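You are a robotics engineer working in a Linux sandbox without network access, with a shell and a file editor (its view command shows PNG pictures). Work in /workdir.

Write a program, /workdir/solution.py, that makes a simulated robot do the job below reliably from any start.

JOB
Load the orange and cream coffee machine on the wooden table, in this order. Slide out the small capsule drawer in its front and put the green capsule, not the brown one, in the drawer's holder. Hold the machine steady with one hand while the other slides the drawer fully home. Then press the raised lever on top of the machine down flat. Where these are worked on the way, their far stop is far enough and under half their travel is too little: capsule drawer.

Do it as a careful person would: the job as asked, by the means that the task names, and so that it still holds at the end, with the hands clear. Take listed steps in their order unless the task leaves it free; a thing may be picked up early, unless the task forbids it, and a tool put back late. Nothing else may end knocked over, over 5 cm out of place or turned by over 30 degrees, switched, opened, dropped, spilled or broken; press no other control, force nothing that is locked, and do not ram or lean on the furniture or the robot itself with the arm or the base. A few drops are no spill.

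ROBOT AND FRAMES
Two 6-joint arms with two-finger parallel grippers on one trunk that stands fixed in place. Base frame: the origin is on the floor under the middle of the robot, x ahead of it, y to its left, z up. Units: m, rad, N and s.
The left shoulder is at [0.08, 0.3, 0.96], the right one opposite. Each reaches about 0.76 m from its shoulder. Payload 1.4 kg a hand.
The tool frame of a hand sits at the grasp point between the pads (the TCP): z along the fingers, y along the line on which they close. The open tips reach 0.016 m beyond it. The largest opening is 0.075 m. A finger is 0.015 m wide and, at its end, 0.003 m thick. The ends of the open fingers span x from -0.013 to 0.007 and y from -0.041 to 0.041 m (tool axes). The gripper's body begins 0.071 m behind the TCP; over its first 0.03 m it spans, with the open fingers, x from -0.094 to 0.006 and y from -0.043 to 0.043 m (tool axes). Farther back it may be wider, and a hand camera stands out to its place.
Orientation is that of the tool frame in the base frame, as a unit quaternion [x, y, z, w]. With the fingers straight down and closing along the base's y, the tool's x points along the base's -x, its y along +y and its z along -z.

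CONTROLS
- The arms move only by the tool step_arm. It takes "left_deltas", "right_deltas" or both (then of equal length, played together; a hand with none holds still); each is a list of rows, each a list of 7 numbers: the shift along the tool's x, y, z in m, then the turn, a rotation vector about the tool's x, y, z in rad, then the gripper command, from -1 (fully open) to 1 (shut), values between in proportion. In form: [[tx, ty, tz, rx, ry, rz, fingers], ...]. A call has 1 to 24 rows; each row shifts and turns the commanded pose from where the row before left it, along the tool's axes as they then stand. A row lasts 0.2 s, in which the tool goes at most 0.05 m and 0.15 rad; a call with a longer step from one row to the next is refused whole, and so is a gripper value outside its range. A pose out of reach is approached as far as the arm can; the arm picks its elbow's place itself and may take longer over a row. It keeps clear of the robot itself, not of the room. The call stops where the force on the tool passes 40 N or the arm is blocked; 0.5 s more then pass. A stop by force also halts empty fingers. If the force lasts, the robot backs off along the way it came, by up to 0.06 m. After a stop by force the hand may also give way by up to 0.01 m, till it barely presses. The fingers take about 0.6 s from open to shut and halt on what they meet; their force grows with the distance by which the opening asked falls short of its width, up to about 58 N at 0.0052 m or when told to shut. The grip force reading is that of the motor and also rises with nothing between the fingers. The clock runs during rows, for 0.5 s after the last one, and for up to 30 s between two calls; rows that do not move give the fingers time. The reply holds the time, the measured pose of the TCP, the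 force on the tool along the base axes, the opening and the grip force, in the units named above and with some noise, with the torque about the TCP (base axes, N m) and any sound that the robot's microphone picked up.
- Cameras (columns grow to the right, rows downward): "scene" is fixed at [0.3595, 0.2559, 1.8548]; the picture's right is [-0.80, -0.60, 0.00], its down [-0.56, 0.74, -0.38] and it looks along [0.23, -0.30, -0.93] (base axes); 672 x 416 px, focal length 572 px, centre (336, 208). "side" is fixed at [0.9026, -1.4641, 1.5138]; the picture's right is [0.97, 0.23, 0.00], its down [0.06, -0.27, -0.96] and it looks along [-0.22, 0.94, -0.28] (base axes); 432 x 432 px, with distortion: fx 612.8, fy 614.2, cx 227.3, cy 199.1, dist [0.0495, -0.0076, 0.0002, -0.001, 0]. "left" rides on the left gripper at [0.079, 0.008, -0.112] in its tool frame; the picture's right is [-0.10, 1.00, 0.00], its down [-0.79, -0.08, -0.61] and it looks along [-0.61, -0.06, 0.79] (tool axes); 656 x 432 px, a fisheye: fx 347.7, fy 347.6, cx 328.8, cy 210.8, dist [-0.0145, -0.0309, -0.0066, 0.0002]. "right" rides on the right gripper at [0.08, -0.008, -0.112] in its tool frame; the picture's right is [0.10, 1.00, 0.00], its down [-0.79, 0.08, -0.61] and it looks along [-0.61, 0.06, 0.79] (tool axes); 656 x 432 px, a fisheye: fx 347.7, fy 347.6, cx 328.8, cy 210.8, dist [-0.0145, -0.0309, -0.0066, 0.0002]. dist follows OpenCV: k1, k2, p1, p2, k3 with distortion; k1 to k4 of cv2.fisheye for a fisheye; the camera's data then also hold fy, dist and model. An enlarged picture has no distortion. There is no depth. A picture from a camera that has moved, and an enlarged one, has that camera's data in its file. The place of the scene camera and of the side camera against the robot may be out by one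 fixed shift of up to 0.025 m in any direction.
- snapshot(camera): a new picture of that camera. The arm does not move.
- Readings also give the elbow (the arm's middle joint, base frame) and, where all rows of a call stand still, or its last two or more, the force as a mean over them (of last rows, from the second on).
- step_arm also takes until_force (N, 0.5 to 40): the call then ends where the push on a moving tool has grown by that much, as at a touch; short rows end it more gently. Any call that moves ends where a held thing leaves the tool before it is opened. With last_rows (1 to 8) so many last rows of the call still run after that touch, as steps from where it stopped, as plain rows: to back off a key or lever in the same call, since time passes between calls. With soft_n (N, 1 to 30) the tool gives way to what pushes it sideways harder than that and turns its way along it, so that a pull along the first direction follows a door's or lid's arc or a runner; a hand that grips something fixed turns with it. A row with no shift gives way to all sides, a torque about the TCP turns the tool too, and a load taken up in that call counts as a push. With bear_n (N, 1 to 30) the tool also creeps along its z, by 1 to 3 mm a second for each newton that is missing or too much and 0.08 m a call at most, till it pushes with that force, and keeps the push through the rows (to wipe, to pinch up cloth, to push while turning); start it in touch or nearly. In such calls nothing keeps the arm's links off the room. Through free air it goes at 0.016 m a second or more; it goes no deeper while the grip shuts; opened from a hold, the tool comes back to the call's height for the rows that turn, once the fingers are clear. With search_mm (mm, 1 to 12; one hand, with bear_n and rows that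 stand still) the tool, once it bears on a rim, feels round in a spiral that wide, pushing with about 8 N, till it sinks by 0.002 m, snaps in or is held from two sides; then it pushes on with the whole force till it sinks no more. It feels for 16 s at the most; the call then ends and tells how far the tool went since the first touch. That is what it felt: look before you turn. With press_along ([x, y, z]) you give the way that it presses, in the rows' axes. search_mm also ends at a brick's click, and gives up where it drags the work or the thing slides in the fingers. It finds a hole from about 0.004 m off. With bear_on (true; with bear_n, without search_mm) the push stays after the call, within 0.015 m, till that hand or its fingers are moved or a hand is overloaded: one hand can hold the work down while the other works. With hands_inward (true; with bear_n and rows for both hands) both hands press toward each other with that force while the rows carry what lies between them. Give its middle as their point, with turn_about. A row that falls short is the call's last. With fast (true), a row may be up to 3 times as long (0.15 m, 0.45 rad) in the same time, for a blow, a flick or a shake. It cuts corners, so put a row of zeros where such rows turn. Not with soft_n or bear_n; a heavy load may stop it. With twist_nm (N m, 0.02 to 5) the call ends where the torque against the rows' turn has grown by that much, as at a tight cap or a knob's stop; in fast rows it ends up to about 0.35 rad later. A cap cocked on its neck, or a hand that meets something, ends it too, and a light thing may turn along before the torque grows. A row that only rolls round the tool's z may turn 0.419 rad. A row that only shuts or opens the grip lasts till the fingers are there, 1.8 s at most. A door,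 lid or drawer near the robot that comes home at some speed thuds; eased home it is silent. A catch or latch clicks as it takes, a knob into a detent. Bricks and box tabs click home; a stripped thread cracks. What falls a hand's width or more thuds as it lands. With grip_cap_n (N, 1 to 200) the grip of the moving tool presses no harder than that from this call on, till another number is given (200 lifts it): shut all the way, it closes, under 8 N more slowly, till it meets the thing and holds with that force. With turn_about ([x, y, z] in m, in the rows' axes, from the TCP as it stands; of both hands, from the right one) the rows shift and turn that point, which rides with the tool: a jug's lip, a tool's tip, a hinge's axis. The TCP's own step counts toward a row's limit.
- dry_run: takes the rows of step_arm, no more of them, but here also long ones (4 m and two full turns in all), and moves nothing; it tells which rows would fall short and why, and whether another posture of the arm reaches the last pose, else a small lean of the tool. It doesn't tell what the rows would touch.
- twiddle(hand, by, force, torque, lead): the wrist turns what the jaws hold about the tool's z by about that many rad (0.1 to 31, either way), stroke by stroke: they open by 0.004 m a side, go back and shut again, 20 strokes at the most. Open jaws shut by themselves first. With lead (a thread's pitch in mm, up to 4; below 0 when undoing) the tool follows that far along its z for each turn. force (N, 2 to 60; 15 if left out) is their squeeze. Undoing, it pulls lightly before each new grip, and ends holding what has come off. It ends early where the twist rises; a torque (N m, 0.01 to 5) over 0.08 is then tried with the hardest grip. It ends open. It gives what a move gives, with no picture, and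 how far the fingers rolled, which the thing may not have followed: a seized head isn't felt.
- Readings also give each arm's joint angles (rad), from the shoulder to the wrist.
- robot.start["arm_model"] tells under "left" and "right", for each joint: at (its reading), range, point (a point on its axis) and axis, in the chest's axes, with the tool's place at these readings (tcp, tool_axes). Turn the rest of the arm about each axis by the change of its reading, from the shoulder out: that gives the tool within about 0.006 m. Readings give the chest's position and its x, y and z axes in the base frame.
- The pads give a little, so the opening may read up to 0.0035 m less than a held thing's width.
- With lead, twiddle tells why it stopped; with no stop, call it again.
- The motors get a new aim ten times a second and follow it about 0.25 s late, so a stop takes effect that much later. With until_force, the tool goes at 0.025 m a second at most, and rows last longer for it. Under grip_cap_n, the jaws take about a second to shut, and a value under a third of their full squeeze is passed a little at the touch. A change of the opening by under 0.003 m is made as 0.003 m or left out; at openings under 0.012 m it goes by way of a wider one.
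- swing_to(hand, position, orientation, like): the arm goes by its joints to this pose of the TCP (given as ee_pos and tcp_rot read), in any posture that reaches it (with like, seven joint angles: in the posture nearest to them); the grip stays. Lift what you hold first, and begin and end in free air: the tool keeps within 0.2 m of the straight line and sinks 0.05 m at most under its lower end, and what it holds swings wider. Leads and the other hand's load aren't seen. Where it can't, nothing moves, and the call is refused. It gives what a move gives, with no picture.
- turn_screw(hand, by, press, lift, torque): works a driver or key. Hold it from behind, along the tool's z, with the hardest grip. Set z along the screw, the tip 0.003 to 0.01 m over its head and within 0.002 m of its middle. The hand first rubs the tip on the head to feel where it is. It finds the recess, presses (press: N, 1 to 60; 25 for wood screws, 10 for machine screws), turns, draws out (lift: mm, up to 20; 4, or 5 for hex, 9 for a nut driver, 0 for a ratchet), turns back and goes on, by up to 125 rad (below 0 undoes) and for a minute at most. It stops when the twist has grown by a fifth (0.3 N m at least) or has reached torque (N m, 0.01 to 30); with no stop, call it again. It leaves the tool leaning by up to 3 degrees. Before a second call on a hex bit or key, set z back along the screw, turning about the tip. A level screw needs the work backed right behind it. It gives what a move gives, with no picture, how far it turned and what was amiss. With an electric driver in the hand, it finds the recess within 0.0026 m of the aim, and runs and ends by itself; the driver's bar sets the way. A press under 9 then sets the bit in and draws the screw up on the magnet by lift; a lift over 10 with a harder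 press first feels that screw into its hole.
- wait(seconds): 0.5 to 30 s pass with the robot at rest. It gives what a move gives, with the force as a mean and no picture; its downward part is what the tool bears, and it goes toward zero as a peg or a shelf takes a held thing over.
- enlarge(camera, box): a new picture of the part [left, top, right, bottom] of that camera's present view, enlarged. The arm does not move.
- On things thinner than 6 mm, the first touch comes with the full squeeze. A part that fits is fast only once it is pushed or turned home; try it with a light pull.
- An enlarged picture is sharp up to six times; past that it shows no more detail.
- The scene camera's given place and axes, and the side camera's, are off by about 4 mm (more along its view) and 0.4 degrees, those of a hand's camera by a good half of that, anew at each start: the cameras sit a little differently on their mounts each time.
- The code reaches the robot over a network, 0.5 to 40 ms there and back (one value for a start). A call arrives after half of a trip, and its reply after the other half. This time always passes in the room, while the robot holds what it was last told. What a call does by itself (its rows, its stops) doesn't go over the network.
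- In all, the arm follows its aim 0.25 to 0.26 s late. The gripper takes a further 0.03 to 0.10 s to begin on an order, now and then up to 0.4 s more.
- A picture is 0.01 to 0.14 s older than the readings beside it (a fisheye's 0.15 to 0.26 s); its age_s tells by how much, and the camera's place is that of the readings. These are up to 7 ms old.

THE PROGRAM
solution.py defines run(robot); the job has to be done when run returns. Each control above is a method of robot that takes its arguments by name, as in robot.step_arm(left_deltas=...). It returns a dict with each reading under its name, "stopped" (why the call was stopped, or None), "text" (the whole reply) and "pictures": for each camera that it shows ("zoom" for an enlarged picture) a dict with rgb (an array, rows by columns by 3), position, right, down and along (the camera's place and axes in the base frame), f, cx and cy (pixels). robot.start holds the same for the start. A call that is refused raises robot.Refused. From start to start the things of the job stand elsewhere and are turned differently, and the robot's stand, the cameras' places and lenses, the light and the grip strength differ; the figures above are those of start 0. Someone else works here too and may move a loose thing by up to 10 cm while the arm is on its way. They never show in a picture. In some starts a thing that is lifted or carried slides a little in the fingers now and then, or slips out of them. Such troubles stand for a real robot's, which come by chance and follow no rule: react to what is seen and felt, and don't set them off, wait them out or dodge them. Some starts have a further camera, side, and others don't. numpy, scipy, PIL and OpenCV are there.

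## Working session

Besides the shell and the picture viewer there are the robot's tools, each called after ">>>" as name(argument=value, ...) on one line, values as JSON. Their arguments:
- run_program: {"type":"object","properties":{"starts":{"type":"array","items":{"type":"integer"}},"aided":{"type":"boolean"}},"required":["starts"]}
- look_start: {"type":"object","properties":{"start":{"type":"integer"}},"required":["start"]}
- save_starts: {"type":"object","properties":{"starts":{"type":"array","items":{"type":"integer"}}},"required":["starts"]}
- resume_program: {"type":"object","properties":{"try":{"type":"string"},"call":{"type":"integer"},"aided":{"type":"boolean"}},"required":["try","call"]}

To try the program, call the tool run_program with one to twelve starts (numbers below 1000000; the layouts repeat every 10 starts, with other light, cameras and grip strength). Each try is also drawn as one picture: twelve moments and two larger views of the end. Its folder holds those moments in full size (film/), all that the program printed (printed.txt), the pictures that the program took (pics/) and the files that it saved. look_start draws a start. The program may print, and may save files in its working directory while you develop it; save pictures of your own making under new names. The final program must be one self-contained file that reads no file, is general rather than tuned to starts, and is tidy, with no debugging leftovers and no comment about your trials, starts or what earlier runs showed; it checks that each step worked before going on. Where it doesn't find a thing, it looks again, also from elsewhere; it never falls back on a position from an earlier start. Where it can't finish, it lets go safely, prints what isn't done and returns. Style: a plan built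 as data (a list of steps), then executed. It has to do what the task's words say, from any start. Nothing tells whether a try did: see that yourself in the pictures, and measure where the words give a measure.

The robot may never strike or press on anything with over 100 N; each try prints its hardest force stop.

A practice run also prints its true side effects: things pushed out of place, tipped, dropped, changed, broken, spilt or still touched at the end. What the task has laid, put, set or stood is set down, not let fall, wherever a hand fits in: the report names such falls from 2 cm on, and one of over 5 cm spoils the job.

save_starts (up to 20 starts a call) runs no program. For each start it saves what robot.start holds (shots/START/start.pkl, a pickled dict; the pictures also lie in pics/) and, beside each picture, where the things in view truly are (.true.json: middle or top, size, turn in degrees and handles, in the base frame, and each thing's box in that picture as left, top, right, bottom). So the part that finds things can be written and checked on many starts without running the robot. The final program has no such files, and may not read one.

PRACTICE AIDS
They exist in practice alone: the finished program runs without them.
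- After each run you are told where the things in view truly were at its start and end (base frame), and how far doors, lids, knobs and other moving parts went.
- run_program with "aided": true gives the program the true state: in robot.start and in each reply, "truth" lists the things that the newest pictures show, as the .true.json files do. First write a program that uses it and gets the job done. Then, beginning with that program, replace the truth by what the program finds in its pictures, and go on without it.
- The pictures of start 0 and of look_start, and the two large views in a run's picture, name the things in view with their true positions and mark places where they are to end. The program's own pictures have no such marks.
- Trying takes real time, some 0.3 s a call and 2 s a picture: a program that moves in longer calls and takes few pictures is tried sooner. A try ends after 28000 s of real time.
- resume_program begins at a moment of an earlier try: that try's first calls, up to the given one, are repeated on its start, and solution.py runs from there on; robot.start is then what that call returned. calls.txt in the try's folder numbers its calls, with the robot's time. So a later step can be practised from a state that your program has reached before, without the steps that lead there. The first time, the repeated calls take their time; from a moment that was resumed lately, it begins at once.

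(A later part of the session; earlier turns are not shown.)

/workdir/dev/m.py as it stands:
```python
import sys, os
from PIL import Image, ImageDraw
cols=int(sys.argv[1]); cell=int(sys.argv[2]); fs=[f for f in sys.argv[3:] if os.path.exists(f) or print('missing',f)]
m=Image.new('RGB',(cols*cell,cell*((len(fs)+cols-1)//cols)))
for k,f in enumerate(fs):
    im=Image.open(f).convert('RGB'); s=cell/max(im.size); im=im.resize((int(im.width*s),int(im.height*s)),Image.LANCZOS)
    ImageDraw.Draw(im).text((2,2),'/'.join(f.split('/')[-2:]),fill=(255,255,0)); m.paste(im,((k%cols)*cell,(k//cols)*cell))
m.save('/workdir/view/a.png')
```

>>> run_program(starts=[5565,7010,7121,7232,7343,7454,7565,7676,7787,7898,7909,8025])

```text
start 5565: the program ran to its end; ended at 247 s after 157 calls; force stops 0; side effects: none; picture: runs/063_start5565/film.png
truly, at the start (base frame, m): capsule drawer middle [0.537, 0.102, 0.924], slid to 0.0001 (shut 0.0, open 0.072); coffee capsule middle [0.385, -0.022, 0.764], turned -61.0 degrees; capsule holder top [0.56, 0.105, 0.924], turned -83.0 degrees; capsule coffee machine middle [0.65, 0.116, 0.871], turned -83.0 degrees; piercing lever middle [0.623, 0.113, 1.079], turned to 54.4 degrees (shut 0.0, open 55.0); crumb of crust middle [0.375, 0.34, 0.752], turned 180.0 degrees; crumb of crust middle [0.35, 0.324, 0.752], turned -113.0 degrees; crumb of crust middle [0.328, 0.344, 0.753], turned -46.0 degrees; crumb of crust middle [0.305, 0.328, 0.751], turned 22.0 degrees; coffee capsule middle [0.4, -0.14, 0.764], turned -180.0 degrees; napkin middle [0.377, 0.487, 0.751], its own corners [[0.52, 0.625, 0.751], [0.26, 0.632, 0.753], [0.245, 0.366, 0.751], [0.505, 0.359, 0.752]], 100% lying open; short coffee button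 middle [0.553, 0.143, 0.995], slid to -0.0 (shut 0.0, open 0.002); mandarin middle [0.608, 0.37, 0.779], turned 180.0 degrees; fruit bowl middle [0.65, 0.37, 0.779], turned -180.0 degrees; mandarin middle [0.663, 0.342, 0.778], turned 180.0 degrees; long coffee button middle [0.563, 0.066, 0.995], slid to -0.0 (shut 0.0, open 0.002)
truly, at the end (base frame, m): capsule drawer middle [0.537, 0.101, 0.924], slid to 0.0 (shut 0.0, open 0.072); coffee capsule middle [0.562, 0.105, 0.939], turned -7.0 degrees; capsule holder top [0.56, 0.104, 0.924], turned -82.0 degrees; capsule coffee machine middle [0.65, 0.116, 0.871], turned -82.0 degrees; piercing lever middle [0.583, 0.107, 1.003], turned to 0.3 degrees (shut 0.0, open 55.0); crumb of crust middle [0.328, 0.344, 0.753], turned -46.0 degrees; crumb of crust middle [0.305, 0.328, 0.751], turned 22.0 degrees; crumb of crust middle [0.35, 0.324, 0.752], turned -113.0 degrees; crumb of crust middle [0.375, 0.34, 0.752], turned 180.0 degrees; napkin middle [0.377, 0.487, 0.751], its own corners [[0.52, 0.625, 0.751], [0.26, 0.632, 0.753], [0.245, 0.366, 0.751], [0.505, 0.359, 0.752]], 100% lying open; short coffee button middle [0.553, 0.143, 0.995], slid to -0.0 (shut 0.0, open 0.002); coffee capsule middle [0.4, -0.14, 0.764], turned -180.0 degrees; mandarin middle [0.608, 0.37, 0.779], turned 180.0 degrees; long coffee button middle [0.563, 0.065, 0.995], slid to -0.0 (shut 0.0, open 0.002); fruit bowl middle [0.65, 0.37, 0.779], turned -180.0 degrees; mandarin middle [0.663, 0.342, 0.778], turned 180.0 degrees
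truly, parts that move: capsule drawer slides from 0 (shut) to 72 (open) mm: 0.1 at the start, 0 to 69.3 on the way, 0 at the end; piercing lever turns from 0 (shut) to 55 (open) degrees: 54.4 at the start, 0.3 to 54.4 on the way, 0.3 at the end; short coffee button slides from 0 (shut) to 2 (open) mm: -0 at the start, -0 to -0 on the way, -0 at the end; long coffee button slides from 0 (shut) to 2 (open) mm: -0 at the start, -0 to -0 on the way, -0 at the end
Done: the capsule is in, the drawer is home and the lever is flat.

start 7010: the program ran to its end; ended at 252 s after 156 calls; force stops 0; side effects: none; picture: runs/063_start7010/film.png
truly, at the start (base frame, m): capsule drawer middle [0.576, 0.042, 0.924], slid to 0.0 (shut 0.0, open 0.072); coffee capsule middle [0.506, -0.181, 0.764], turned -28.0 degrees; capsule holder top [0.599, 0.037, 0.924], turned -103.0 degrees; capsule coffee machine middle [0.687, 0.017, 0.871], turned -103.0 degrees; piercing lever middle [0.66, 0.023, 1.079], turned to 54.3 degrees (shut 0.0, open 55.0); crumb of crust middle [0.428, 0.244, 0.753], turned -46.0 degrees; crumb of crust middle [0.405, 0.228, 0.751], turned 22.0 degrees; crumb of crust middle [0.45, 0.224, 0.752], turned -113.0 degrees; crumb of crust middle [0.475, 0.24, 0.752], turned 180.0 degrees; coffee capsule middle [0.5, -0.24, 0.764], turned -180.0 degrees; napkin middle [0.477, 0.387, 0.751], its own corners [[0.62, 0.525, 0.751], [0.36, 0.532, 0.753], [0.345, 0.266, 0.751], [0.605, 0.259, 0.752]], 100% lying open; short coffee button middle [0.606, 0.075, 0.995], slid to -0.0 (shut 0.0, open 0.002); mandarin middle [0.708, 0.27, 0.779], turned 180.0 degrees; fruit bowl middle [0.75, 0.27, 0.779], turned -180.0 degrees; long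 coffee button middle [0.588, -0.001, 0.995], slid to -0.0 (shut 0.0, open 0.002); mandarin middle [0.763, 0.242, 0.778], turned 180.0 degrees
truly, at the end (base frame, m): capsule drawer middle [0.576, 0.042, 0.924], slid to 0.0 (shut 0.0, open 0.072); coffee capsule middle [0.597, 0.038, 0.939], turned 16.0 degrees; capsule holder top [0.599, 0.037, 0.924], turned -103.0 degrees; capsule coffee machine middle [0.687, 0.017, 0.871], turned -103.0 degrees; piercing lever middle [0.622, 0.032, 1.003], turned to 0.5 degrees (shut 0.0, open 55.0); napkin middle [0.477, 0.387, 0.751], its own corners [[0.62, 0.525, 0.751], [0.36, 0.532, 0.753], [0.345, 0.266, 0.751], [0.605, 0.259, 0.752]], 100% lying open; crumb of crust middle [0.428, 0.244, 0.753], turned -46.0 degrees; crumb of crust middle [0.405, 0.228, 0.751], turned 22.0 degrees; crumb of crust middle [0.475, 0.24, 0.752], turned 180.0 degrees; coffee capsule middle [0.5, -0.24, 0.764], turned -180.0 degrees; short coffee button middle [0.606, 0.076, 0.995], slid to -0.0 (shut 0.0, open 0.002)
truly, parts that move: capsule drawer slides from 0 (shut) to 72 (open) mm: 0 at the start, 0 to 68.5 on the way, 0 at the end; piercing lever turns from 0 (shut) to 55 (open) degrees: 54.3 at the start, 0.5 to 54.5 on the way, 0.5 at the end; short coffee button slides from 0 (shut) to 2 (open) mm: -0 at the start, -0 to -0 on the way, -0 at the end; long coffee button slides from 0 (shut) to 2 (open) mm: -0 at the start, -0 to -0 on the way, -0 at the end
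Done: the capsule is in, the drawer is home and the lever is flat.

start 7121: the program ran to its end; ended at 245 s after 154 calls; force stops 0; side effects: none; picture: runs/063_start7121/film.png
truly, at the start (base frame, m): capsule drawer middle [0.56, -0.018, 0.924], slid to 0.0001 (shut 0.0, open 0.072); coffee capsule middle [0.419, -0.075, 0.764], turned -150.0 degrees; capsule holder top [0.582, -0.009, 0.924], turned -69.0 degrees; capsule coffee machine middle [0.667, 0.023, 0.871], turned -69.0 degrees; piercing lever middle [0.641, 0.013, 1.079], turned to 54.3 degrees (shut 0.0, open 55.0); coffee capsule middle [0.4, -0.24, 0.764], turned -180.0 degrees; crumb of crust middle [0.375, 0.24, 0.752], turned 180.0 degrees; crumb of crust middle [0.328, 0.244, 0.753], turned -46.0 degrees; crumb of crust middle [0.35, 0.224, 0.752], turned -113.0 degrees; napkin middle [0.377, 0.387, 0.751], its own corners [[0.52, 0.525, 0.751], [0.26, 0.532, 0.753], [0.245, 0.266, 0.751], [0.505, 0.259, 0.752]], 100% lying open; crumb of crust middle [0.305, 0.228, 0.751], turned 22.0 degrees; mandarin middle [0.608, 0.27, 0.779], turned 180.0 degrees; fruit bowl middle [0.65, 0.27, 0.779], turned -180.0 degrees; mandarin middle [0.663, 0.242, 0.778], turned 180.0 degrees; mandarin middle [0.672, 0.299, 0.779], turned -179.0 degrees; baguette middle [0.65, 0.48, 0.776], turned 180.0 degrees
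truly, at the end (base frame, m): capsule drawer middle [0.56, -0.017, 0.924], slid to 0.0 (shut 0.0, open 0.072); coffee capsule middle [0.578, -0.01, 0.939], turned -163.0 degrees; capsule holder top [0.582, -0.009, 0.924], turned -69.0 degrees; capsule coffee machine middle [0.667, 0.023, 0.871], turned -69.0 degrees; piercing lever middle [0.604, -0.001, 1.002], turned to 0.2 degrees (shut 0.0, open 55.0); napkin middle [0.377, 0.387, 0.751], its own corners [[0.52, 0.525, 0.751], [0.26, 0.532, 0.753], [0.245, 0.266, 0.751], [0.505, 0.259, 0.752]], 100% lying open; crumb of crust middle [0.328, 0.244, 0.753], turned -46.0 degrees; crumb of crust middle [0.375, 0.24, 0.752], turned 180.0 degrees; crumb of crust middle [0.305, 0.228, 0.751], turned 22.0 degrees; crumb of crust middle [0.35, 0.224, 0.752], turned -113.0 degrees; coffee capsule middle [0.4, -0.24, 0.764], turned -180.0 degrees; mandarin middle [0.608, 0.27, 0.779], turned 180.0 degrees; baguette middle [0.65, 0.48, 0.776], turned 180.0 degrees; fruit bowl middle [0.65, 0.27, 0.779], turned -180.0 degrees; mandarin middle [0.672, 0.299, 0.779], turned -179.0 degrees; mandarin middle [0.663, 0.242, 0.778], turned 180.0 degrees
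truly, parts that move: capsule drawer slides from 0 (shut) to 72 (open) mm: 0.1 at the start, 0 to 70.5 on the way, 0 at the end; piercing lever turns from 0 (shut) to 55 (open) degrees: 54.3 at the start, 0.2 to 54.5 on the way, 0.2 at the end; long coffee button slides from 0 (shut) to 2 (open) mm: -0 at the start, -0 to -0 on the way, -0 at the end; short coffee button slides from 0 (shut) to 2 (open) mm: -0 at the start, -0 to -0 on the way, -0 at the end; radio tuning knob turns from 0 (shut) to 270 (open) degrees: 0 at the start, 0 to 0 on the way, 0 at the end; radio volume knob turns from 0 (shut) to 270 (open) degrees: 0 at the start, 0 to 0 on the way, 0 at the end
Done: the capsule is in, the drawer is home and the lever is flat.

start 7232: the program ran to its end; ended at 236 s after 151 calls; force stops 0; side effects: none; picture: runs/063_start7232/film.png
truly, at the start (base frame, m): capsule drawer middle [0.488, 0.03, 0.924], slid to 0.0001 (shut 0.0, open 0.072); coffee capsule middle [0.355, -0.065, 0.764], turned -158.0 degrees; capsule holder top [0.511, 0.03, 0.924], turned -90.0 degrees; capsule coffee machine middle [0.602, 0.03, 0.871], turned -90.0 degrees; piercing lever middle [0.575, 0.03, 1.079], turned to 54.4 degrees (shut 0.0, open 55.0); coffee capsule middle [0.35, -0.24, 0.764], turned -180.0 degrees; crumb of crust middle [0.325, 0.24, 0.752], turned 180.0 degrees; napkin middle [0.327, 0.387, 0.751], its own corners [[0.47, 0.525, 0.751], [0.21, 0.532, 0.753], [0.195, 0.266, 0.751], [0.455, 0.259, 0.752]], 100% lying open; crumb of crust middle [0.3, 0.224, 0.752], turned -113.0 degrees; crumb of crust middle [0.278, 0.244, 0.753], turned -46.0 degrees; mandarin middle [0.558, 0.27, 0.779], turned 180.0 degrees;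 crumb of crust middle [0.255, 0.228, 0.751], turned 22.0 degrees; fruit bowl middle [0.6, 0.27, 0.779], turned -180.0 degrees; mandarin middle [0.613, 0.242, 0.778], turned 180.0 degrees; mandarin middle [0.622, 0.299, 0.779], turned -179.0 degrees; short coffee button middle [0.51, 0.069, 0.995], slid to -0.0 (shut 0.0, open 0.002)
truly, at the end (base frame, m): capsule drawer middle [0.488, 0.03, 0.924], slid to 0.0 (shut 0.0, open 0.072); coffee capsule middle [0.507, 0.031, 0.939], turned 149.0 degrees; capsule holder top [0.512, 0.03, 0.924], turned -90.0 degrees; capsule coffee machine middle [0.602, 0.03, 0.871], turned -90.0 degrees; piercing lever middle [0.535, 0.03, 1.002], turned to 0.0 degrees (shut 0.0, open 55.0); napkin middle [0.327, 0.387, 0.751], its own corners [[0.47, 0.525, 0.751], [0.21, 0.532, 0.753], [0.195, 0.266, 0.751], [0.455, 0.259, 0.752]], 100% lying open; coffee capsule middle [0.35, -0.24, 0.764], turned -180.0 degrees; crumb of crust middle [0.278, 0.244, 0.753], turned -46.0 degrees; crumb of crust middle [0.325, 0.24, 0.752], turned 180.0 degrees; crumb of crust middle [0.3, 0.224, 0.752], turned -113.0 degrees; crumb of crust middle [0.255, 0.228, 0.751], turned 22.0 degrees; mandarin middle [0.558, 0.27, 0.779], turned 180.0 degrees; short coffee button middle [0.51, 0.069, 0.995], slid to -0.0 (shut 0.0, open 0.002); baguette middle [0.6, 0.48, 0.776], turned 180.0 degrees; fruit bowl middle [0.6, 0.27, 0.779], turned -180.0 degrees; mandarin middle [0.622, 0.299, 0.779], turned -179.0 degrees
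truly, parts that move: capsule drawer slides from 0 (shut) to 72 (open) mm: 0.1 at the start, 0 to 67.4 on the way, 0 at the end; piercing lever turns from 0 (shut) to 55 (open) degrees: 54.4 at the start, 0 to 54.4 on the way, 0 at the end; short coffee button slides from 0 (shut) to 2 (open) mm: -0 at the start, -0 to -0 on the way, -0 at the end; long coffee button slides from 0 (shut) to 2 (open) mm: -0 at the start, -0 to -0 on the way, -0 at the end
Done: the capsule is in, the drawer is home and the lever is flat.

start 7343: the program ran to its end; ended at 255 s after 157 calls; force stops 0; side effects: none; picture: runs/063_start7343/film.png
truly, at the start (base frame, m): capsule drawer middle [0.59, -0.011, 0.924], slid to 0.0001 (shut 0.0, open 0.072); coffee capsule middle [0.447, 0.048, 0.764], turned -90.0 degrees; capsule holder top [0.613, -0.013, 0.924], turned -95.0 degrees; capsule coffee machine middle [0.704, -0.021, 0.871], turned -95.0 degrees; piercing lever middle [0.676, -0.019, 1.079], turned to 54.3 degrees (shut 0.0, open 55.0); coffee capsule middle [0.396, -0.028, 0.764], turned 135.0 degrees; long coffee button middle [0.608, -0.052, 0.995], slid to -0.0 (shut 0.0, open 0.002); tea towel middle [0.572, -0.573, 1.037], its own corners [[0.661, -0.478, 0.911], [0.473, -0.657, 0.913], [0.491, -0.667, 0.918], [0.67, -0.483, 0.921]], 6% lying open; short coffee button middle [0.615, 0.026, 0.995], slid to -0.0 (shut 0.0, open 0.002); capsule coffee machine plug middle [0.807, -0.31, 0.771], turned 134.0 degrees
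truly, at the end (base frame, m): capsule drawer middle [0.59, -0.012, 0.924], slid to 0.0 (shut 0.0, open 0.072); coffee capsule middle [0.613, -0.013, 0.939], turned -63.0 degrees; capsule holder top [0.613, -0.014, 0.924], turned -95.0 degrees; capsule coffee machine middle [0.703, -0.022, 0.871], turned -95.0 degrees; piercing lever middle [0.636, -0.016, 1.003], turned to 0.3 degrees (shut 0.0, open 55.0); tea towel middle [0.572, -0.573, 1.037], its own corners [[0.661, -0.478, 0.911], [0.473, -0.657, 0.913], [0.491, -0.667, 0.918], [0.67, -0.483, 0.921]], 6% lying open; coffee capsule middle [0.396, -0.028, 0.764], turned 135.0 degrees
truly, parts that move: capsule drawer slides from 0 (shut) to 72 (open) mm: 0.1 at the start, 0 to 69.4 on the way, 0 at the end; piercing lever turns from 0 (shut) to 55 (open) degrees: 54.3 at the start, 0.3 to 54.5 on the way, 0.3 at the end; long coffee button slides from 0 (shut) to 2 (open) mm: -0 at the start, -0 to -0 on the way, -0 at the end; short coffee button slides from 0 (shut) to 2 (open) mm: -0 at the start, -0 to -0 on the way, -0 at the end; radio tuning knob turns from 0 (shut) to 270 (open) degrees: 0 at the start, 0 to 0 on the way, 0 at the end
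Done: the capsule is in, the drawer is home and the lever is flat.

start 7454: the program ran to its end; ended at 244 s after 157 calls; force stops 0; side effects: none; picture: runs/063_start7454/film.png
truly, at the start (base frame, m): capsule drawer middle [0.521, -0.111, 0.924], slid to 0.0001 (shut 0.0, open 0.072); coffee capsule middle [0.397, -0.132, 0.764], turned -99.0 degrees; capsule holder top [0.539, -0.097, 0.924], turned -52.0 degrees; capsule coffee machine middle [0.611, -0.041, 0.871], turned -52.0 degrees; piercing lever middle [0.589, -0.058, 1.079], turned to 54.3 degrees (shut 0.0, open 55.0); coffee capsule middle [0.4, -0.24, 0.764], turned -180.0 degrees; crumb of crust middle [0.375, 0.24, 0.752], turned 180.0 degrees; crumb of crust middle [0.328, 0.244, 0.753], turned -46.0 degrees; crumb of crust middle [0.35, 0.224, 0.752], turned -113.0 degrees; napkin middle [0.377, 0.387, 0.751], its own corners [[0.52, 0.525, 0.751], [0.26, 0.532, 0.753], [0.245, 0.266, 0.751], [0.505, 0.259, 0.752]], 100% lying open; crumb of crust middle [0.305, 0.228, 0.751], turned 22.0 degrees; mandarin middle [0.608, 0.27, 0.779], turned 180.0 degrees; long coffee button middle [0.562, -0.128, 0.995], slid to -0.0 (shut 0.0, open 0.002); fruit bowl middle [0.65, 0.27, 0.779], turned -180.0 degrees; short coffee button middle [0.514, -0.067, 0.995], slid to -0.0 (shut 0.0, open 0.002); mandarin middle [0.663, 0.242, 0.778], turned 180.0 degrees
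truly, at the end (base frame, m): capsule drawer middle [0.521, -0.111, 0.924], slid to 0.0 (shut 0.0, open 0.072); coffee capsule middle [0.536, -0.098, 0.939], turned -39.0 degrees; capsule holder top [0.539, -0.096, 0.924], turned -52.0 degrees; capsule coffee machine middle [0.61, -0.041, 0.871], turned -52.0 degrees; piercing lever middle [0.558, -0.082, 1.002], turned to 0.0 degrees (shut 0.0, open 55.0); napkin middle [0.377, 0.387, 0.751], its own corners [[0.52, 0.525, 0.751], [0.26, 0.532, 0.753], [0.245, 0.266, 0.751], [0.505, 0.259, 0.752]], 100% lying open; coffee capsule middle [0.4, -0.24, 0.764], turned -180.0 degrees; crumb of crust middle [0.328, 0.244, 0.753], turned -46.0 degrees; crumb of crust middle [0.305, 0.228, 0.751], turned 22.0 degrees; crumb of crust middle [0.375, 0.24, 0.752], turned 180.0 degrees; crumb of crust middle [0.35, 0.224, 0.752], turned -113.0 degrees; long coffee button middle [0.562, -0.128, 0.995], slid to -0.0 (shut 0.0, open 0.002); short coffee button middle [0.514, -0.067, 0.995], slid to -0.0 (shut 0.0, open 0.002); mandarin middle [0.608, 0.27, 0.779], turned 180.0 degrees; baguette middle [0.65, 0.48, 0.776], turned 180.0 degrees; fruit bowl middle [0.65, 0.27, 0.779], turned -180.0 degrees
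truly, parts that move: capsule drawer slides from 0 (shut) to 72 (open) mm: 0.1 at the start, 0 to 71.5 on the way, 0 at the end; piercing lever turns from 0 (shut) to 55 (open) degrees: 54.3 at the start, 0 to 54.4 on the way, 0 at the end; long coffee button slides from 0 (shut) to 2 (open) mm: -0 at the start, -0 to -0 on the way, -0 at the end; short coffee button slides from 0 (shut) to 2 (open) mm: -0 at the start, -0 to -0 on the way, -0 at the end
Done: the capsule is in, the drawer is home and the lever is flat.

start 7565: the program ran to its end; ended at 244 s after 154 calls; force stops 0; side effects: none; picture: runs/063_start7565/film.png
truly, at the start (base frame, m): capsule drawer middle [0.537, 0.102, 0.924], slid to 0.0001 (shut 0.0, open 0.072); coffee capsule middle [0.385, -0.022, 0.764], turned -61.0 degrees; capsule holder top [0.56, 0.105, 0.924], turned -83.0 degrees; capsule coffee machine middle [0.65, 0.116, 0.871], turned -83.0 degrees; piercing lever middle [0.623, 0.113, 1.079], turned to 54.4 degrees (shut 0.0, open 55.0); crumb of crust middle [0.375, 0.34, 0.752], turned 180.0 degrees; crumb of crust middle [0.35, 0.324, 0.752], turned -113.0 degrees; crumb of crust middle [0.328, 0.344, 0.753], turned -46.0 degrees; crumb of crust middle [0.305, 0.328, 0.751], turned 22.0 degrees; coffee capsule middle [0.4, -0.14, 0.764], turned -180.0 degrees; napkin middle [0.377, 0.487, 0.751], its own corners [[0.52, 0.625, 0.751], [0.26, 0.632, 0.753], [0.245, 0.366, 0.751], [0.505, 0.359, 0.752]], 100% lying open; mandarin middle [0.608, 0.37, 0.779], turned 180.0 degrees; short coffee button middle [0.553, 0.143, 0.995], slid to -0.0 (shut 0.0, open 0.002); fruit bowl middle [0.65, 0.37, 0.779], turned -180.0 degrees; mandarin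 middle [0.663, 0.342, 0.778], turned 180.0 degrees; long coffee button middle [0.563, 0.066, 0.995], slid to -0.0 (shut 0.0, open 0.002)
truly, at the end (base frame, m): capsule drawer middle [0.536, 0.103, 0.924], slid to 0.0 (shut 0.0, open 0.072); coffee capsule middle [0.557, 0.106, 0.939], turned -10.0 degrees; capsule holder top [0.56, 0.106, 0.924], turned -83.0 degrees; capsule coffee machine middle [0.65, 0.117, 0.871], turned -83.0 degrees; piercing lever middle [0.583, 0.109, 1.003], turned to 0.2 degrees (shut 0.0, open 55.0); crumb of crust middle [0.328, 0.344, 0.753], turned -46.0 degrees; crumb of crust middle [0.305, 0.328, 0.751], turned 22.0 degrees; crumb of crust middle [0.35, 0.324, 0.752], turned -113.0 degrees; crumb of crust middle [0.375, 0.34, 0.752], turned 180.0 degrees; napkin middle [0.377, 0.487, 0.751], its own corners [[0.52, 0.625, 0.751], [0.26, 0.632, 0.753], [0.245, 0.366, 0.751], [0.505, 0.359, 0.752]], 100% lying open; short coffee button middle [0.553, 0.145, 0.995], slid to -0.0 (shut 0.0, open 0.002); coffee capsule middle [0.4, -0.14, 0.764], turned -180.0 degrees; mandarin middle [0.608, 0.37, 0.779], turned 180.0 degrees; long coffee button middle [0.563, 0.067, 0.995], slid to -0.0 (shut 0.0, open 0.002); fruit bowl middle [0.65, 0.37, 0.779], turned -180.0 degrees; mandarin middle [0.663, 0.342, 0.778], turned 180.0 degrees
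truly, parts that move: capsule drawer slides from 0 (shut) to 72 (open) mm: 0.1 at the start, 0 to 70.7 on the way, 0 at the end; piercing lever turns from 0 (shut) to 55 (open) degrees: 54.4 at the start, 0.2 to 54.4 on the way, 0.2 at the end; short coffee button slides from 0 (shut) to 2 (open) mm: -0 at the start, -0 to -0 on the way, -0 at the end; long coffee button slides from 0 (shut) to 2 (open) mm: -0 at the start, -0 to -0 on the way, -0 at the end
Done: the capsule is in, the drawer is home and the lever is flat.

start 7676: the program ran to its end; ended at 234 s after 153 calls; force stops 0; side effects: none; picture: runs/063_start7676/film.png
truly, at the start (base frame, m): capsule drawer middle [0.528, -0.011, 0.924], slid to 0.0001 (shut 0.0, open 0.072); coffee capsule middle [0.459, -0.163, 0.764], turned -139.0 degrees; capsule holder top [0.551, -0.003, 0.924], turned -72.0 degrees; capsule coffee machine middle [0.637, 0.025, 0.871], turned -72.0 degrees; piercing lever middle [0.611, 0.016, 1.079], turned to 54.3 degrees (shut 0.0, open 55.0); coffee capsule middle [0.45, -0.24, 0.764], turned -180.0 degrees; crumb of crust middle [0.378, 0.244, 0.753], turned -46.0 degrees; crumb of crust middle [0.425, 0.24, 0.752], turned 180.0 degrees; crumb of crust middle [0.4, 0.224, 0.752], turned -113.0 degrees; crumb of crust middle [0.355, 0.228, 0.751], turned 22.0 degrees; napkin middle [0.427, 0.387, 0.751], its own corners [[0.57, 0.525, 0.751], [0.31, 0.532, 0.753], [0.295, 0.266, 0.751], [0.555, 0.259, 0.752]], 100% lying open; mandarin middle [0.658, 0.27, 0.779], turned 180.0 degrees; short coffee button middle [0.537, 0.033, 0.995], slid to -0.0 (shut 0.0, open 0.002); fruit bowl middle [0.7, 0.27, 0.779], turned -180.0 degrees;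 long coffee button middle [0.561, -0.041, 0.995], slid to -0.0 (shut 0.0, open 0.002); mandarin middle [0.713, 0.242, 0.778], turned 180.0 degrees
truly, at the end (base frame, m): capsule drawer middle [0.528, -0.01, 0.924], slid to 0.0 (shut 0.0, open 0.072); coffee capsule middle [0.547, -0.006, 0.939], turned -168.0 degrees; capsule holder top [0.551, -0.003, 0.924], turned -72.0 degrees; capsule coffee machine middle [0.637, 0.025, 0.871], turned -72.0 degrees; piercing lever middle [0.573, 0.004, 1.002], turned to 0.1 degrees (shut 0.0, open 55.0); napkin middle [0.427, 0.387, 0.751], its own corners [[0.57, 0.525, 0.751], [0.31, 0.532, 0.753], [0.295, 0.266, 0.751], [0.555, 0.259, 0.752]], 100% lying open; crumb of crust middle [0.378, 0.244, 0.753], turned -46.0 degrees; crumb of crust middle [0.355, 0.228, 0.751], turned 22.0 degrees; coffee capsule middle [0.45, -0.24, 0.764], turned -180.0 degrees; crumb of crust middle [0.4, 0.224, 0.752], turned -113.0 degrees; crumb of crust middle [0.425, 0.24, 0.752], turned 180.0 degrees; long coffee button middle [0.561, -0.04, 0.995], slid to -0.0 (shut 0.0, open 0.002); short coffee button middle [0.537, 0.034, 0.995], slid to -0.0 (shut 0.0, open 0.002); mandarin middle [0.658, 0.27, 0.779], turned 180.0 degrees
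truly, parts that move: capsule drawer slides from 0 (shut) to 72 (open) mm: 0.1 at the start, 0 to 72 on the way, 0 at the end; piercing lever turns from 0 (shut) to 55 (open) degrees: 54.3 at the start, 0 to 54.5 on the way, 0.1 at the end; short coffee button slides from 0 (shut) to 2 (open) mm: -0 at the start, -0 to -0 on the way, -0 at the end; long coffee button slides from 0 (shut) to 2 (open) mm: -0 at the start, -0 to -0 on the way, -0 at the end
Done: the capsule is in, the drawer is home and the lever is flat.

start 7787: the program ran to its end; ended at 238 s after 152 calls; force stops 0; side effects: none; picture: runs/063_start7787/film.png
truly, at the start (base frame, m): capsule drawer middle [0.506, 0.04, 0.924], slid to 0.0 (shut 0.0, open 0.072); coffee capsule middle [0.381, -0.09, 0.764], turned -112.0 degrees; capsule holder top [0.528, 0.032, 0.924], turned -109.0 degrees; capsule coffee machine middle [0.614, 0.003, 0.871], turned -109.0 degrees; piercing lever middle [0.588, 0.012, 1.079], turned to 54.3 degrees (shut 0.0, open 55.0); coffee capsule middle [0.4, -0.24, 0.764], turned -180.0 degrees; crumb of crust middle [0.375, 0.24, 0.752], turned 180.0 degrees; napkin middle [0.377, 0.387, 0.751], its own corners [[0.52, 0.525, 0.751], [0.26, 0.532, 0.753], [0.245, 0.266, 0.751], [0.505, 0.259, 0.752]], 100% lying open; crumb of crust middle [0.328, 0.244, 0.753], turned -46.0 degrees; crumb of crust middle [0.35, 0.224, 0.752], turned -113.0 degrees; crumb of crust middle [0.305, 0.228, 0.751], turned 22.0 degrees; mandarin middle [0.608, 0.27, 0.779], turned 180.0 degrees; fruit bowl middle [0.65, 0.27, 0.779], turned -180.0 degrees; mandarin middle [0.663, 0.242, 0.778], turned 180.0 degrees; short coffee button middle [0.539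, 0.07, 0.995], slid to -0.0 (shut 0.0, open 0.002); mandarin middle [0.672, 0.299, 0.779], turned -179.0 degrees
truly, at the end (base frame, m): capsule drawer middle [0.505, 0.039, 0.924], slid to 0.0 (shut 0.0, open 0.072); coffee capsule middle [0.524, 0.033, 0.939], turned -114.0 degrees; capsule holder top [0.528, 0.032, 0.924], turned -109.0 degrees; capsule coffee machine middle [0.614, 0.003, 0.871], turned -109.0 degrees; piercing lever middle [0.55, 0.024, 1.003], turned to 0.7 degrees (shut 0.0, open 55.0); napkin middle [0.377, 0.387, 0.751], its own corners [[0.52, 0.525, 0.751], [0.26, 0.532, 0.753], [0.245, 0.266, 0.751], [0.505, 0.259, 0.752]], 100% lying open; coffee capsule middle [0.4, -0.24, 0.764], turned -180.0 degrees; crumb of crust middle [0.328, 0.244, 0.753], turned -46.0 degrees; crumb of crust middle [0.375, 0.24, 0.752], turned 180.0 degrees; crumb of crust middle [0.305, 0.228, 0.751], turned 22.0 degrees; crumb of crust middle [0.35, 0.224, 0.752], turned -113.0 degrees; mandarin middle [0.608, 0.27, 0.779], turned 180.0 degrees; short coffee button middle [0.538, 0.07, 0.995], slid to -0.0 (shut 0.0, open 0.002); baguette middle [0.65, 0.48, 0.776], turned 180.0 degrees; long coffee button middle [0.514, -0.004, 0.995], slid to -0.0 (shut 0.0, open 0.002); fruit bowl middle [0.65, 0.27, 0.779], turned -180.0 degrees
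truly, parts that move: capsule drawer slides from 0 (shut) to 72 (open) mm: 0 at the start, 0 to 69.8 on the way, 0 at the end; piercing lever turns from 0 (shut) to 55 (open) degrees: 54.3 at the start, 0.7 to 54.5 on the way, 0.7 at the end; short coffee button slides from 0 (shut) to 2 (open) mm: -0 at the start, -0 to -0 on the way, -0 at the end; long coffee button slides from 0 (shut) to 2 (open) mm: -0 at the start, -0 to -0 on the way, -0 at the end
Done: the capsule is in, the drawer is home and the lever is flat.

start 7898: the program ran to its end; ended at 256 s after 165 calls; force stops 0; side effects: none; picture: runs/063_start7898/film.png
truly, at the start (base frame, m): capsule drawer middle [0.552, -0.026, 0.924], slid to 0.0001 (shut 0.0, open 0.072); coffee capsule middle [0.404, -0.208, 0.764], turned 95.0 degrees; capsule holder top [0.572, -0.039, 0.924], turned -124.0 degrees; capsule coffee machine middle [0.647, -0.09, 0.871], turned -124.0 degrees; piercing lever middle [0.624, -0.075, 1.079], turned to 54.3 degrees (shut 0.0, open 55.0); coffee capsule middle [0.4, -0.29, 0.764], turned -180.0 degrees; napkin middle [0.377, 0.337, 0.751], its own corners [[0.52, 0.475, 0.751], [0.26, 0.482, 0.753], [0.245, 0.216, 0.751], [0.505, 0.209, 0.752]], 100% lying open; crumb of crust middle [0.375, 0.19, 0.752], turned 180.0 degrees; crumb of crust middle [0.328, 0.194, 0.753], turned -46.0 degrees; crumb of crust middle [0.35, 0.174, 0.752], turned -113.0 degrees; crumb of crust middle [0.305, 0.178, 0.751], turned 22.0 degrees; mandarin middle [0.608, 0.22, 0.779], turned 180.0 degrees; fruit bowl middle [0.65, 0.22, 0.779], turned -180.0 degrees; mandarin middle [0.672, 0.249, 0.779], turned -179.0 degrees; long coffee button middle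 [0.548, -0.07, 0.995], slid to -0.0 (shut 0.0, open 0.002); baguette middle [0.65, 0.43, 0.776], turned 180.0 degrees
truly, at the end (base frame, m): capsule drawer middle [0.552, -0.026, 0.924], slid to 0.0 (shut 0.0, open 0.072); coffee capsule middle [0.571, -0.038, 0.939], turned 149.0 degrees; capsule holder top [0.572, -0.039, 0.924], turned -124.0 degrees; capsule coffee machine middle [0.646, -0.09, 0.871], turned -124.0 degrees; piercing lever middle [0.591, -0.053, 1.003], turned to 0.8 degrees (shut 0.0, open 55.0); napkin middle [0.377, 0.337, 0.751], its own corners [[0.52, 0.475, 0.751], [0.26, 0.482, 0.753], [0.245, 0.216, 0.751], [0.505, 0.209, 0.752]], 100% lying open; coffee capsule middle [0.4, -0.29, 0.764], turned -180.0 degrees; crumb of crust middle [0.328, 0.194, 0.753], turned -46.0 degrees; crumb of crust middle [0.375, 0.19, 0.752], turned 180.0 degrees; crumb of crust middle [0.305, 0.178, 0.751], turned 22.0 degrees; crumb of crust middle [0.35, 0.174, 0.752], turned -113.0 degrees; long coffee button middle [0.548, -0.071, 0.995], slid to -0.0 (shut 0.0, open 0.002); mandarin middle [0.608, 0.22, 0.779], turned 180.0 degrees; baguette middle [0.65, 0.43, 0.776], turned 180.0 degrees; fruit bowl middle [0.65, 0.22, 0.779], turned -180.0 degrees; mandarin middle [0.672, 0.249, 0.779], turned -179.0 degrees
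truly, parts that move: capsule drawer slides from 0 (shut) to 72 (open) mm: 0.1 at the start, 0 to 72 on the way, 0 at the end; piercing lever turns from 0 (shut) to 55 (open) degrees: 54.3 at the start, 0.8 to 54.4 on the way, 0.8 at the end; long coffee button slides from 0 (shut) to 2 (open) mm: -0 at the start, -0 to -0 on the way, -0 at the end; short coffee button slides from 0 (shut) to 2 (open) mm: -0 at the start, -0 to -0 on the way, -0 at the end
Done: the capsule is in, the drawer is home and the lever is flat.

start 7909: the program ran to its end; ended at 238 s after 152 calls; force stops 0; side effects: none; picture: runs/063_start7909/film.png
truly, at the start (base frame, m): capsule drawer middle [0.517, 0.012, 0.924], slid to 0.0001 (shut 0.0, open 0.072); coffee capsule middle [0.385, -0.064, 0.764], turned -62.0 degrees; capsule holder top [0.54, 0.006, 0.924], turned -105.0 degrees; capsule coffee machine middle [0.627, -0.018, 0.871], turned -105.0 degrees; piercing lever middle [0.6, -0.01, 1.079], turned to 54.3 degrees (shut 0.0, open 55.0); coffee capsule middle [0.4, -0.24, 0.764], turned -180.0 degrees; crumb of crust middle [0.375, 0.24, 0.752], turned 180.0 degrees; napkin middle [0.377, 0.387, 0.751], its own corners [[0.52, 0.525, 0.751], [0.26, 0.532, 0.753], [0.245, 0.266, 0.751], [0.505, 0.259, 0.752]], 100% lying open; crumb of crust middle [0.328, 0.244, 0.753], turned -46.0 degrees; crumb of crust middle [0.35, 0.224, 0.752], turned -113.0 degrees; crumb of crust middle [0.305, 0.228, 0.751], turned 22.0 degrees; mandarin middle [0.608, 0.27, 0.779], turned 180.0 degrees; fruit bowl middle [0.65, 0.27, 0.779], turned -180.0 degrees; mandarin middle [0.663, 0.242, 0.778], turned 180.0 degrees; mandarin middle [0.672, 0.299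, 0.779], turned -179.0 degrees; long coffee button middle [0.528, -0.031, 0.995], slid to -0.0 (shut 0.0, open 0.002)
truly, at the end (base frame, m): capsule drawer middle [0.517, 0.013, 0.924], slid to 0.0 (shut 0.0, open 0.072); coffee capsule middle [0.539, 0.008, 0.939], turned -130.0 degrees; capsule holder top [0.54, 0.006, 0.924], turned -105.0 degrees; capsule coffee machine middle [0.627, -0.017, 0.871], turned -105.0 degrees; piercing lever middle [0.562, 0.0, 1.003], turned to 0.4 degrees (shut 0.0, open 55.0); napkin middle [0.377, 0.387, 0.751], its own corners [[0.52, 0.525, 0.751], [0.26, 0.532, 0.753], [0.245, 0.266, 0.751], [0.505, 0.259, 0.752]], 100% lying open; crumb of crust middle [0.328, 0.244, 0.753], turned -46.0 degrees; coffee capsule middle [0.4, -0.24, 0.764], turned -180.0 degrees; crumb of crust middle [0.305, 0.228, 0.751], turned 22.0 degrees; crumb of crust middle [0.375, 0.24, 0.752], turned 180.0 degrees; crumb of crust middle [0.35, 0.224, 0.752], turned -113.0 degrees; mandarin middle [0.608, 0.27, 0.779], turned 180.0 degrees; long coffee button middle [0.528, -0.031, 0.995], slid to -0.0 (shut 0.0, open 0.002); baguette middle [0.65, 0.48, 0.776], turned 180.0 degrees; short coffee button middle [0.548, 0.045, 0.995], slid to -0.0 (shut 0.0, open 0.002); fruit bowl middle [0.65, 0.27, 0.779], turned -180.0 degrees
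truly, parts that move: capsule drawer slides from 0 (shut) to 72 (open) mm: 0.1 at the start, 0 to 69.9 on the way, 0 at the end; piercing lever turns from 0 (shut) to 55 (open) degrees: 54.3 at the start, 0.4 to 54.4 on the way, 0.4 at the end; long coffee button slides from 0 (shut) to 2 (open) mm: -0 at the start, -0 to -0 on the way, -0 at the end; short coffee button slides from 0 (shut) to 2 (open) mm: -0 at the start, -0 to -0 on the way, -0 at the end
Done: the capsule is in, the drawer is home and the lever is flat.

start 8025: the program ran to its end; ended at 248 s after 157 calls; force stops 0; side effects: none; picture: runs/063_start8025/film.png
truly, at the start (base frame, m): capsule drawer middle [0.537, 0.102, 0.924], slid to 0.0001 (shut 0.0, open 0.072); coffee capsule middle [0.385, -0.022, 0.764], turned -61.0 degrees; capsule holder top [0.56, 0.105, 0.924], turned -83.0 degrees; capsule coffee machine middle [0.65, 0.116, 0.871], turned -83.0 degrees; piercing lever middle [0.623, 0.113, 1.079], turned to 54.4 degrees (shut 0.0, open 55.0); crumb of crust middle [0.375, 0.34, 0.752], turned 180.0 degrees; crumb of crust middle [0.35, 0.324, 0.752], turned -113.0 degrees; crumb of crust middle [0.328, 0.344, 0.753], turned -46.0 degrees; crumb of crust middle [0.305, 0.328, 0.751], turned 22.0 degrees; coffee capsule middle [0.4, -0.14, 0.764], turned -180.0 degrees; napkin middle [0.377, 0.487, 0.751], its own corners [[0.52, 0.625, 0.751], [0.26, 0.632, 0.753], [0.245, 0.366, 0.751], [0.505, 0.359, 0.752]], 100% lying open; mandarin middle [0.608, 0.37, 0.779], turned 180.0 degrees; short coffee button middle [0.553, 0.143, 0.995], slid to -0.0 (shut 0.0, open 0.002); fruit bowl middle [0.65, 0.37, 0.779], turned -180.0 degrees; mandarin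 middle [0.663, 0.342, 0.778], turned 180.0 degrees; long coffee button middle [0.563, 0.066, 0.995], slid to -0.0 (shut 0.0, open 0.002)
truly, at the end (base frame, m): capsule drawer middle [0.537, 0.102, 0.924], slid to 0.0 (shut 0.0, open 0.072); coffee capsule middle [0.559, 0.108, 0.939], turned -9.0 degrees; capsule holder top [0.56, 0.105, 0.924], turned -83.0 degrees; capsule coffee machine middle [0.65, 0.116, 0.871], turned -83.0 degrees; piercing lever middle [0.583, 0.108, 1.002], turned to 0.1 degrees (shut 0.0, open 55.0); crumb of crust middle [0.328, 0.344, 0.753], turned -46.0 degrees; crumb of crust middle [0.305, 0.328, 0.751], turned 22.0 degrees; crumb of crust middle [0.35, 0.324, 0.752], turned -113.0 degrees; crumb of crust middle [0.375, 0.34, 0.752], turned 180.0 degrees; napkin middle [0.377, 0.487, 0.751], its own corners [[0.52, 0.625, 0.751], [0.26, 0.632, 0.753], [0.245, 0.366, 0.751], [0.505, 0.359, 0.752]], 100% lying open; short coffee button middle [0.553, 0.143, 0.995], slid to -0.0 (shut 0.0, open 0.002); coffee capsule middle [0.4, -0.14, 0.764], turned -180.0 degrees; mandarin middle [0.608, 0.37, 0.779], turned 180.0 degrees; long coffee button middle [0.563, 0.066, 0.995], slid to -0.0 (shut 0.0, open 0.002); fruit bowl middle [0.65, 0.37, 0.779], turned -180.0 degrees; mandarin middle [0.663, 0.342, 0.778], turned 180.0 degrees
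truly, parts that move: capsule drawer slides from 0 (shut) to 72 (open) mm: 0.1 at the start, 0 to 70.7 on the way, 0 at the end; piercing lever turns from 0 (shut) to 55 (open) degrees: 54.4 at the start, 0.1 to 54.5 on the way, 0.1 at the end; short coffee button slides from 0 (shut) to 2 (open) mm: -0 at the start, -0 to -0 on the way, -0 at the end; long coffee button slides from 0 (shut) to 2 (open) mm: -0 at the start, -0 to -0 on the way, -0 at the end
Done: the capsule is in, the drawer is home and the lever is flat.
```

View /workdir/runs/063_start7898/film.png

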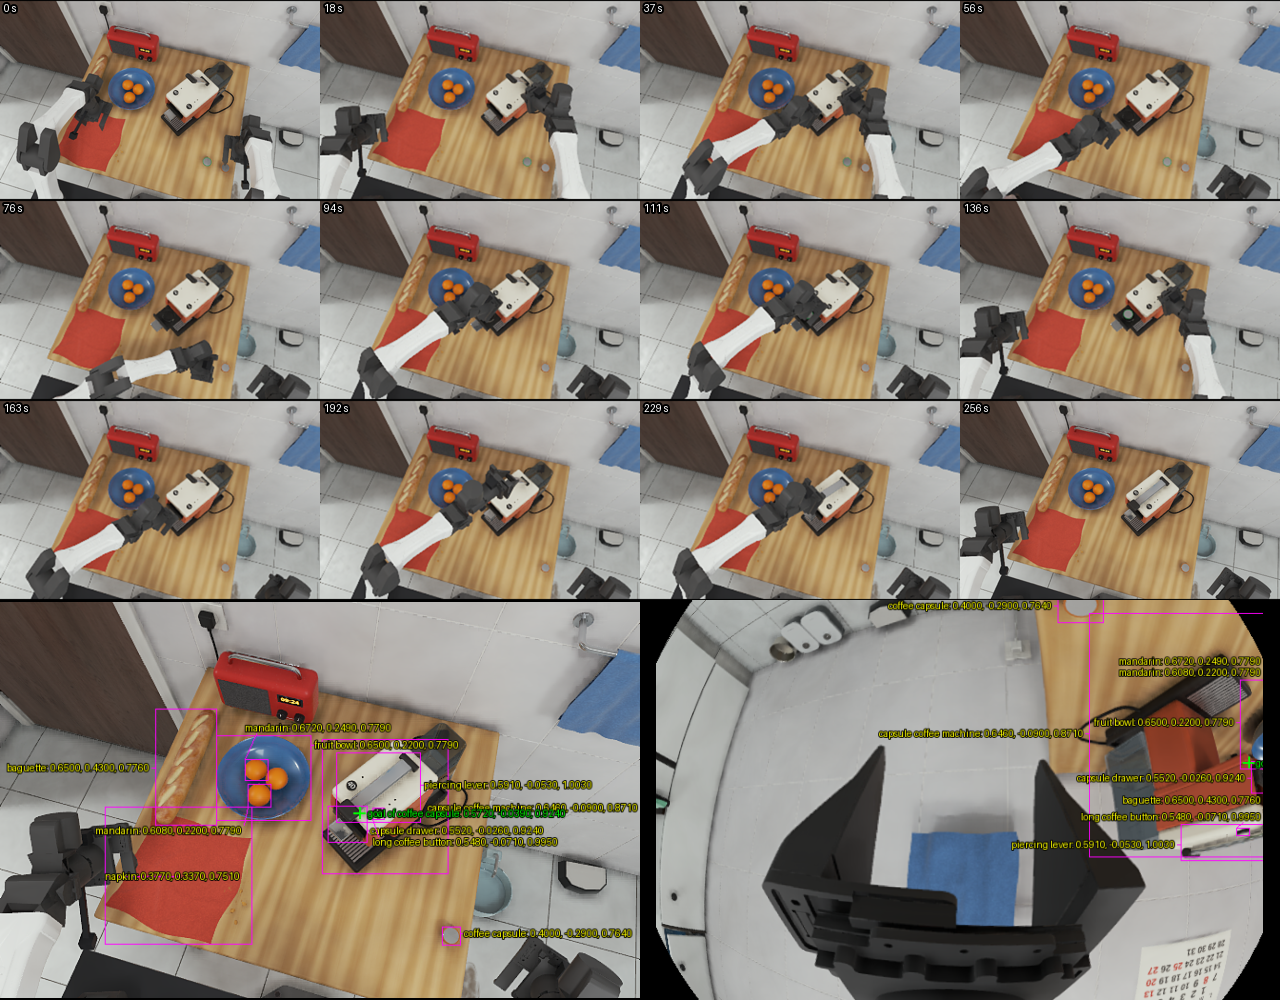

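```bash
cd /workdir && cmp solution.py final_v8.py && head -20 solution.py && grep -n -i -E "open\(['\"]|pickle|truth|json|debug|trial run|start [0-9]|todo|imwrite|import " solution.py; grep -n "print(" solution.py; for d in runs/063_*; do echo $d $(ls $d/pics/*_zoom.png | wc -l) $(wc -l < $d/printed.txt); done; python3 dev/m.py 4 330 $(for d in runs/063_*; do ls $d/pics/*_zoom.png | sort | tail -1; done)
```

```text
"""Load the capsule coffee machine: drawer out, green capsule in, drawer home, lever down.

The machine and the capsule are found by fitting solid models to the edges in the pictures.
The fits of the machine also calibrate the arms, so moves are planned in true coordinates.
The job is the list of steps in PLAN at the end of this file.

Poses are 4 x 4 matrices. The machine's frame lies on the table under its middle, with x out
of its front and z up. The capsule's frame lies in its middle, with z toward its foil lid.
"""
import itertools
from collections import Counter, namedtuple

import cv2
import numpy as np
from scipy.ndimage import map_coordinates, maximum_filter
from scipy.spatial import cKDTree

inv = np.linalg.inv
norm = np.linalg.norm
rad = np.radians
10:import itertools
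11:from collections import Counter, namedtuple
13:import cv2
14:import numpy as np
15:from scipy.ndimage import map_coordinates, maximum_filter
16:from scipy.spatial import cKDTree
1562:                print(f"While letting go: {trouble}.")
1602:            print(f"Could not {step.name}: {trouble}.")
1606:                print("Not done:", "; ".join(left.name for left in PLAN[index:]))
1609:    print("Done: the capsule is in, the drawer is home and the lever is flat.")
runs/063_start5565 37 1
runs/063_start7010 37 1
runs/063_start7121 37 1
runs/063_start7232 37 1
runs/063_start7343 37 1
runs/063_start7454 39 1
runs/063_start7565 37 1
runs/063_start7676 37 1
runs/063_start7787 38 1
runs/063_start7898 39 1
runs/063_start7909 37 1
runs/063_start8025 37 1
```

View /workdir/view/a.png

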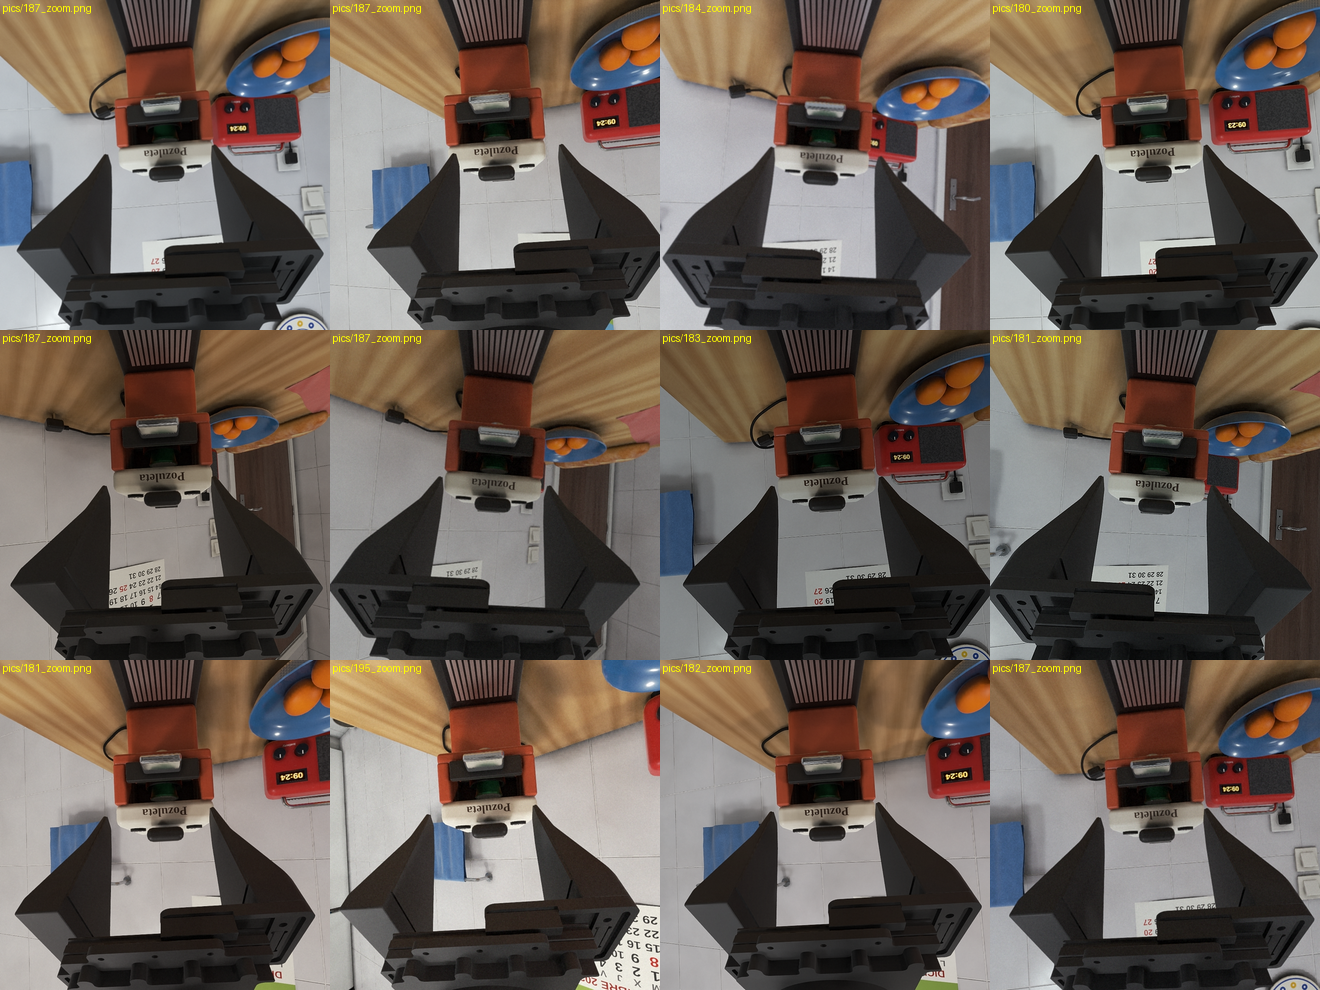

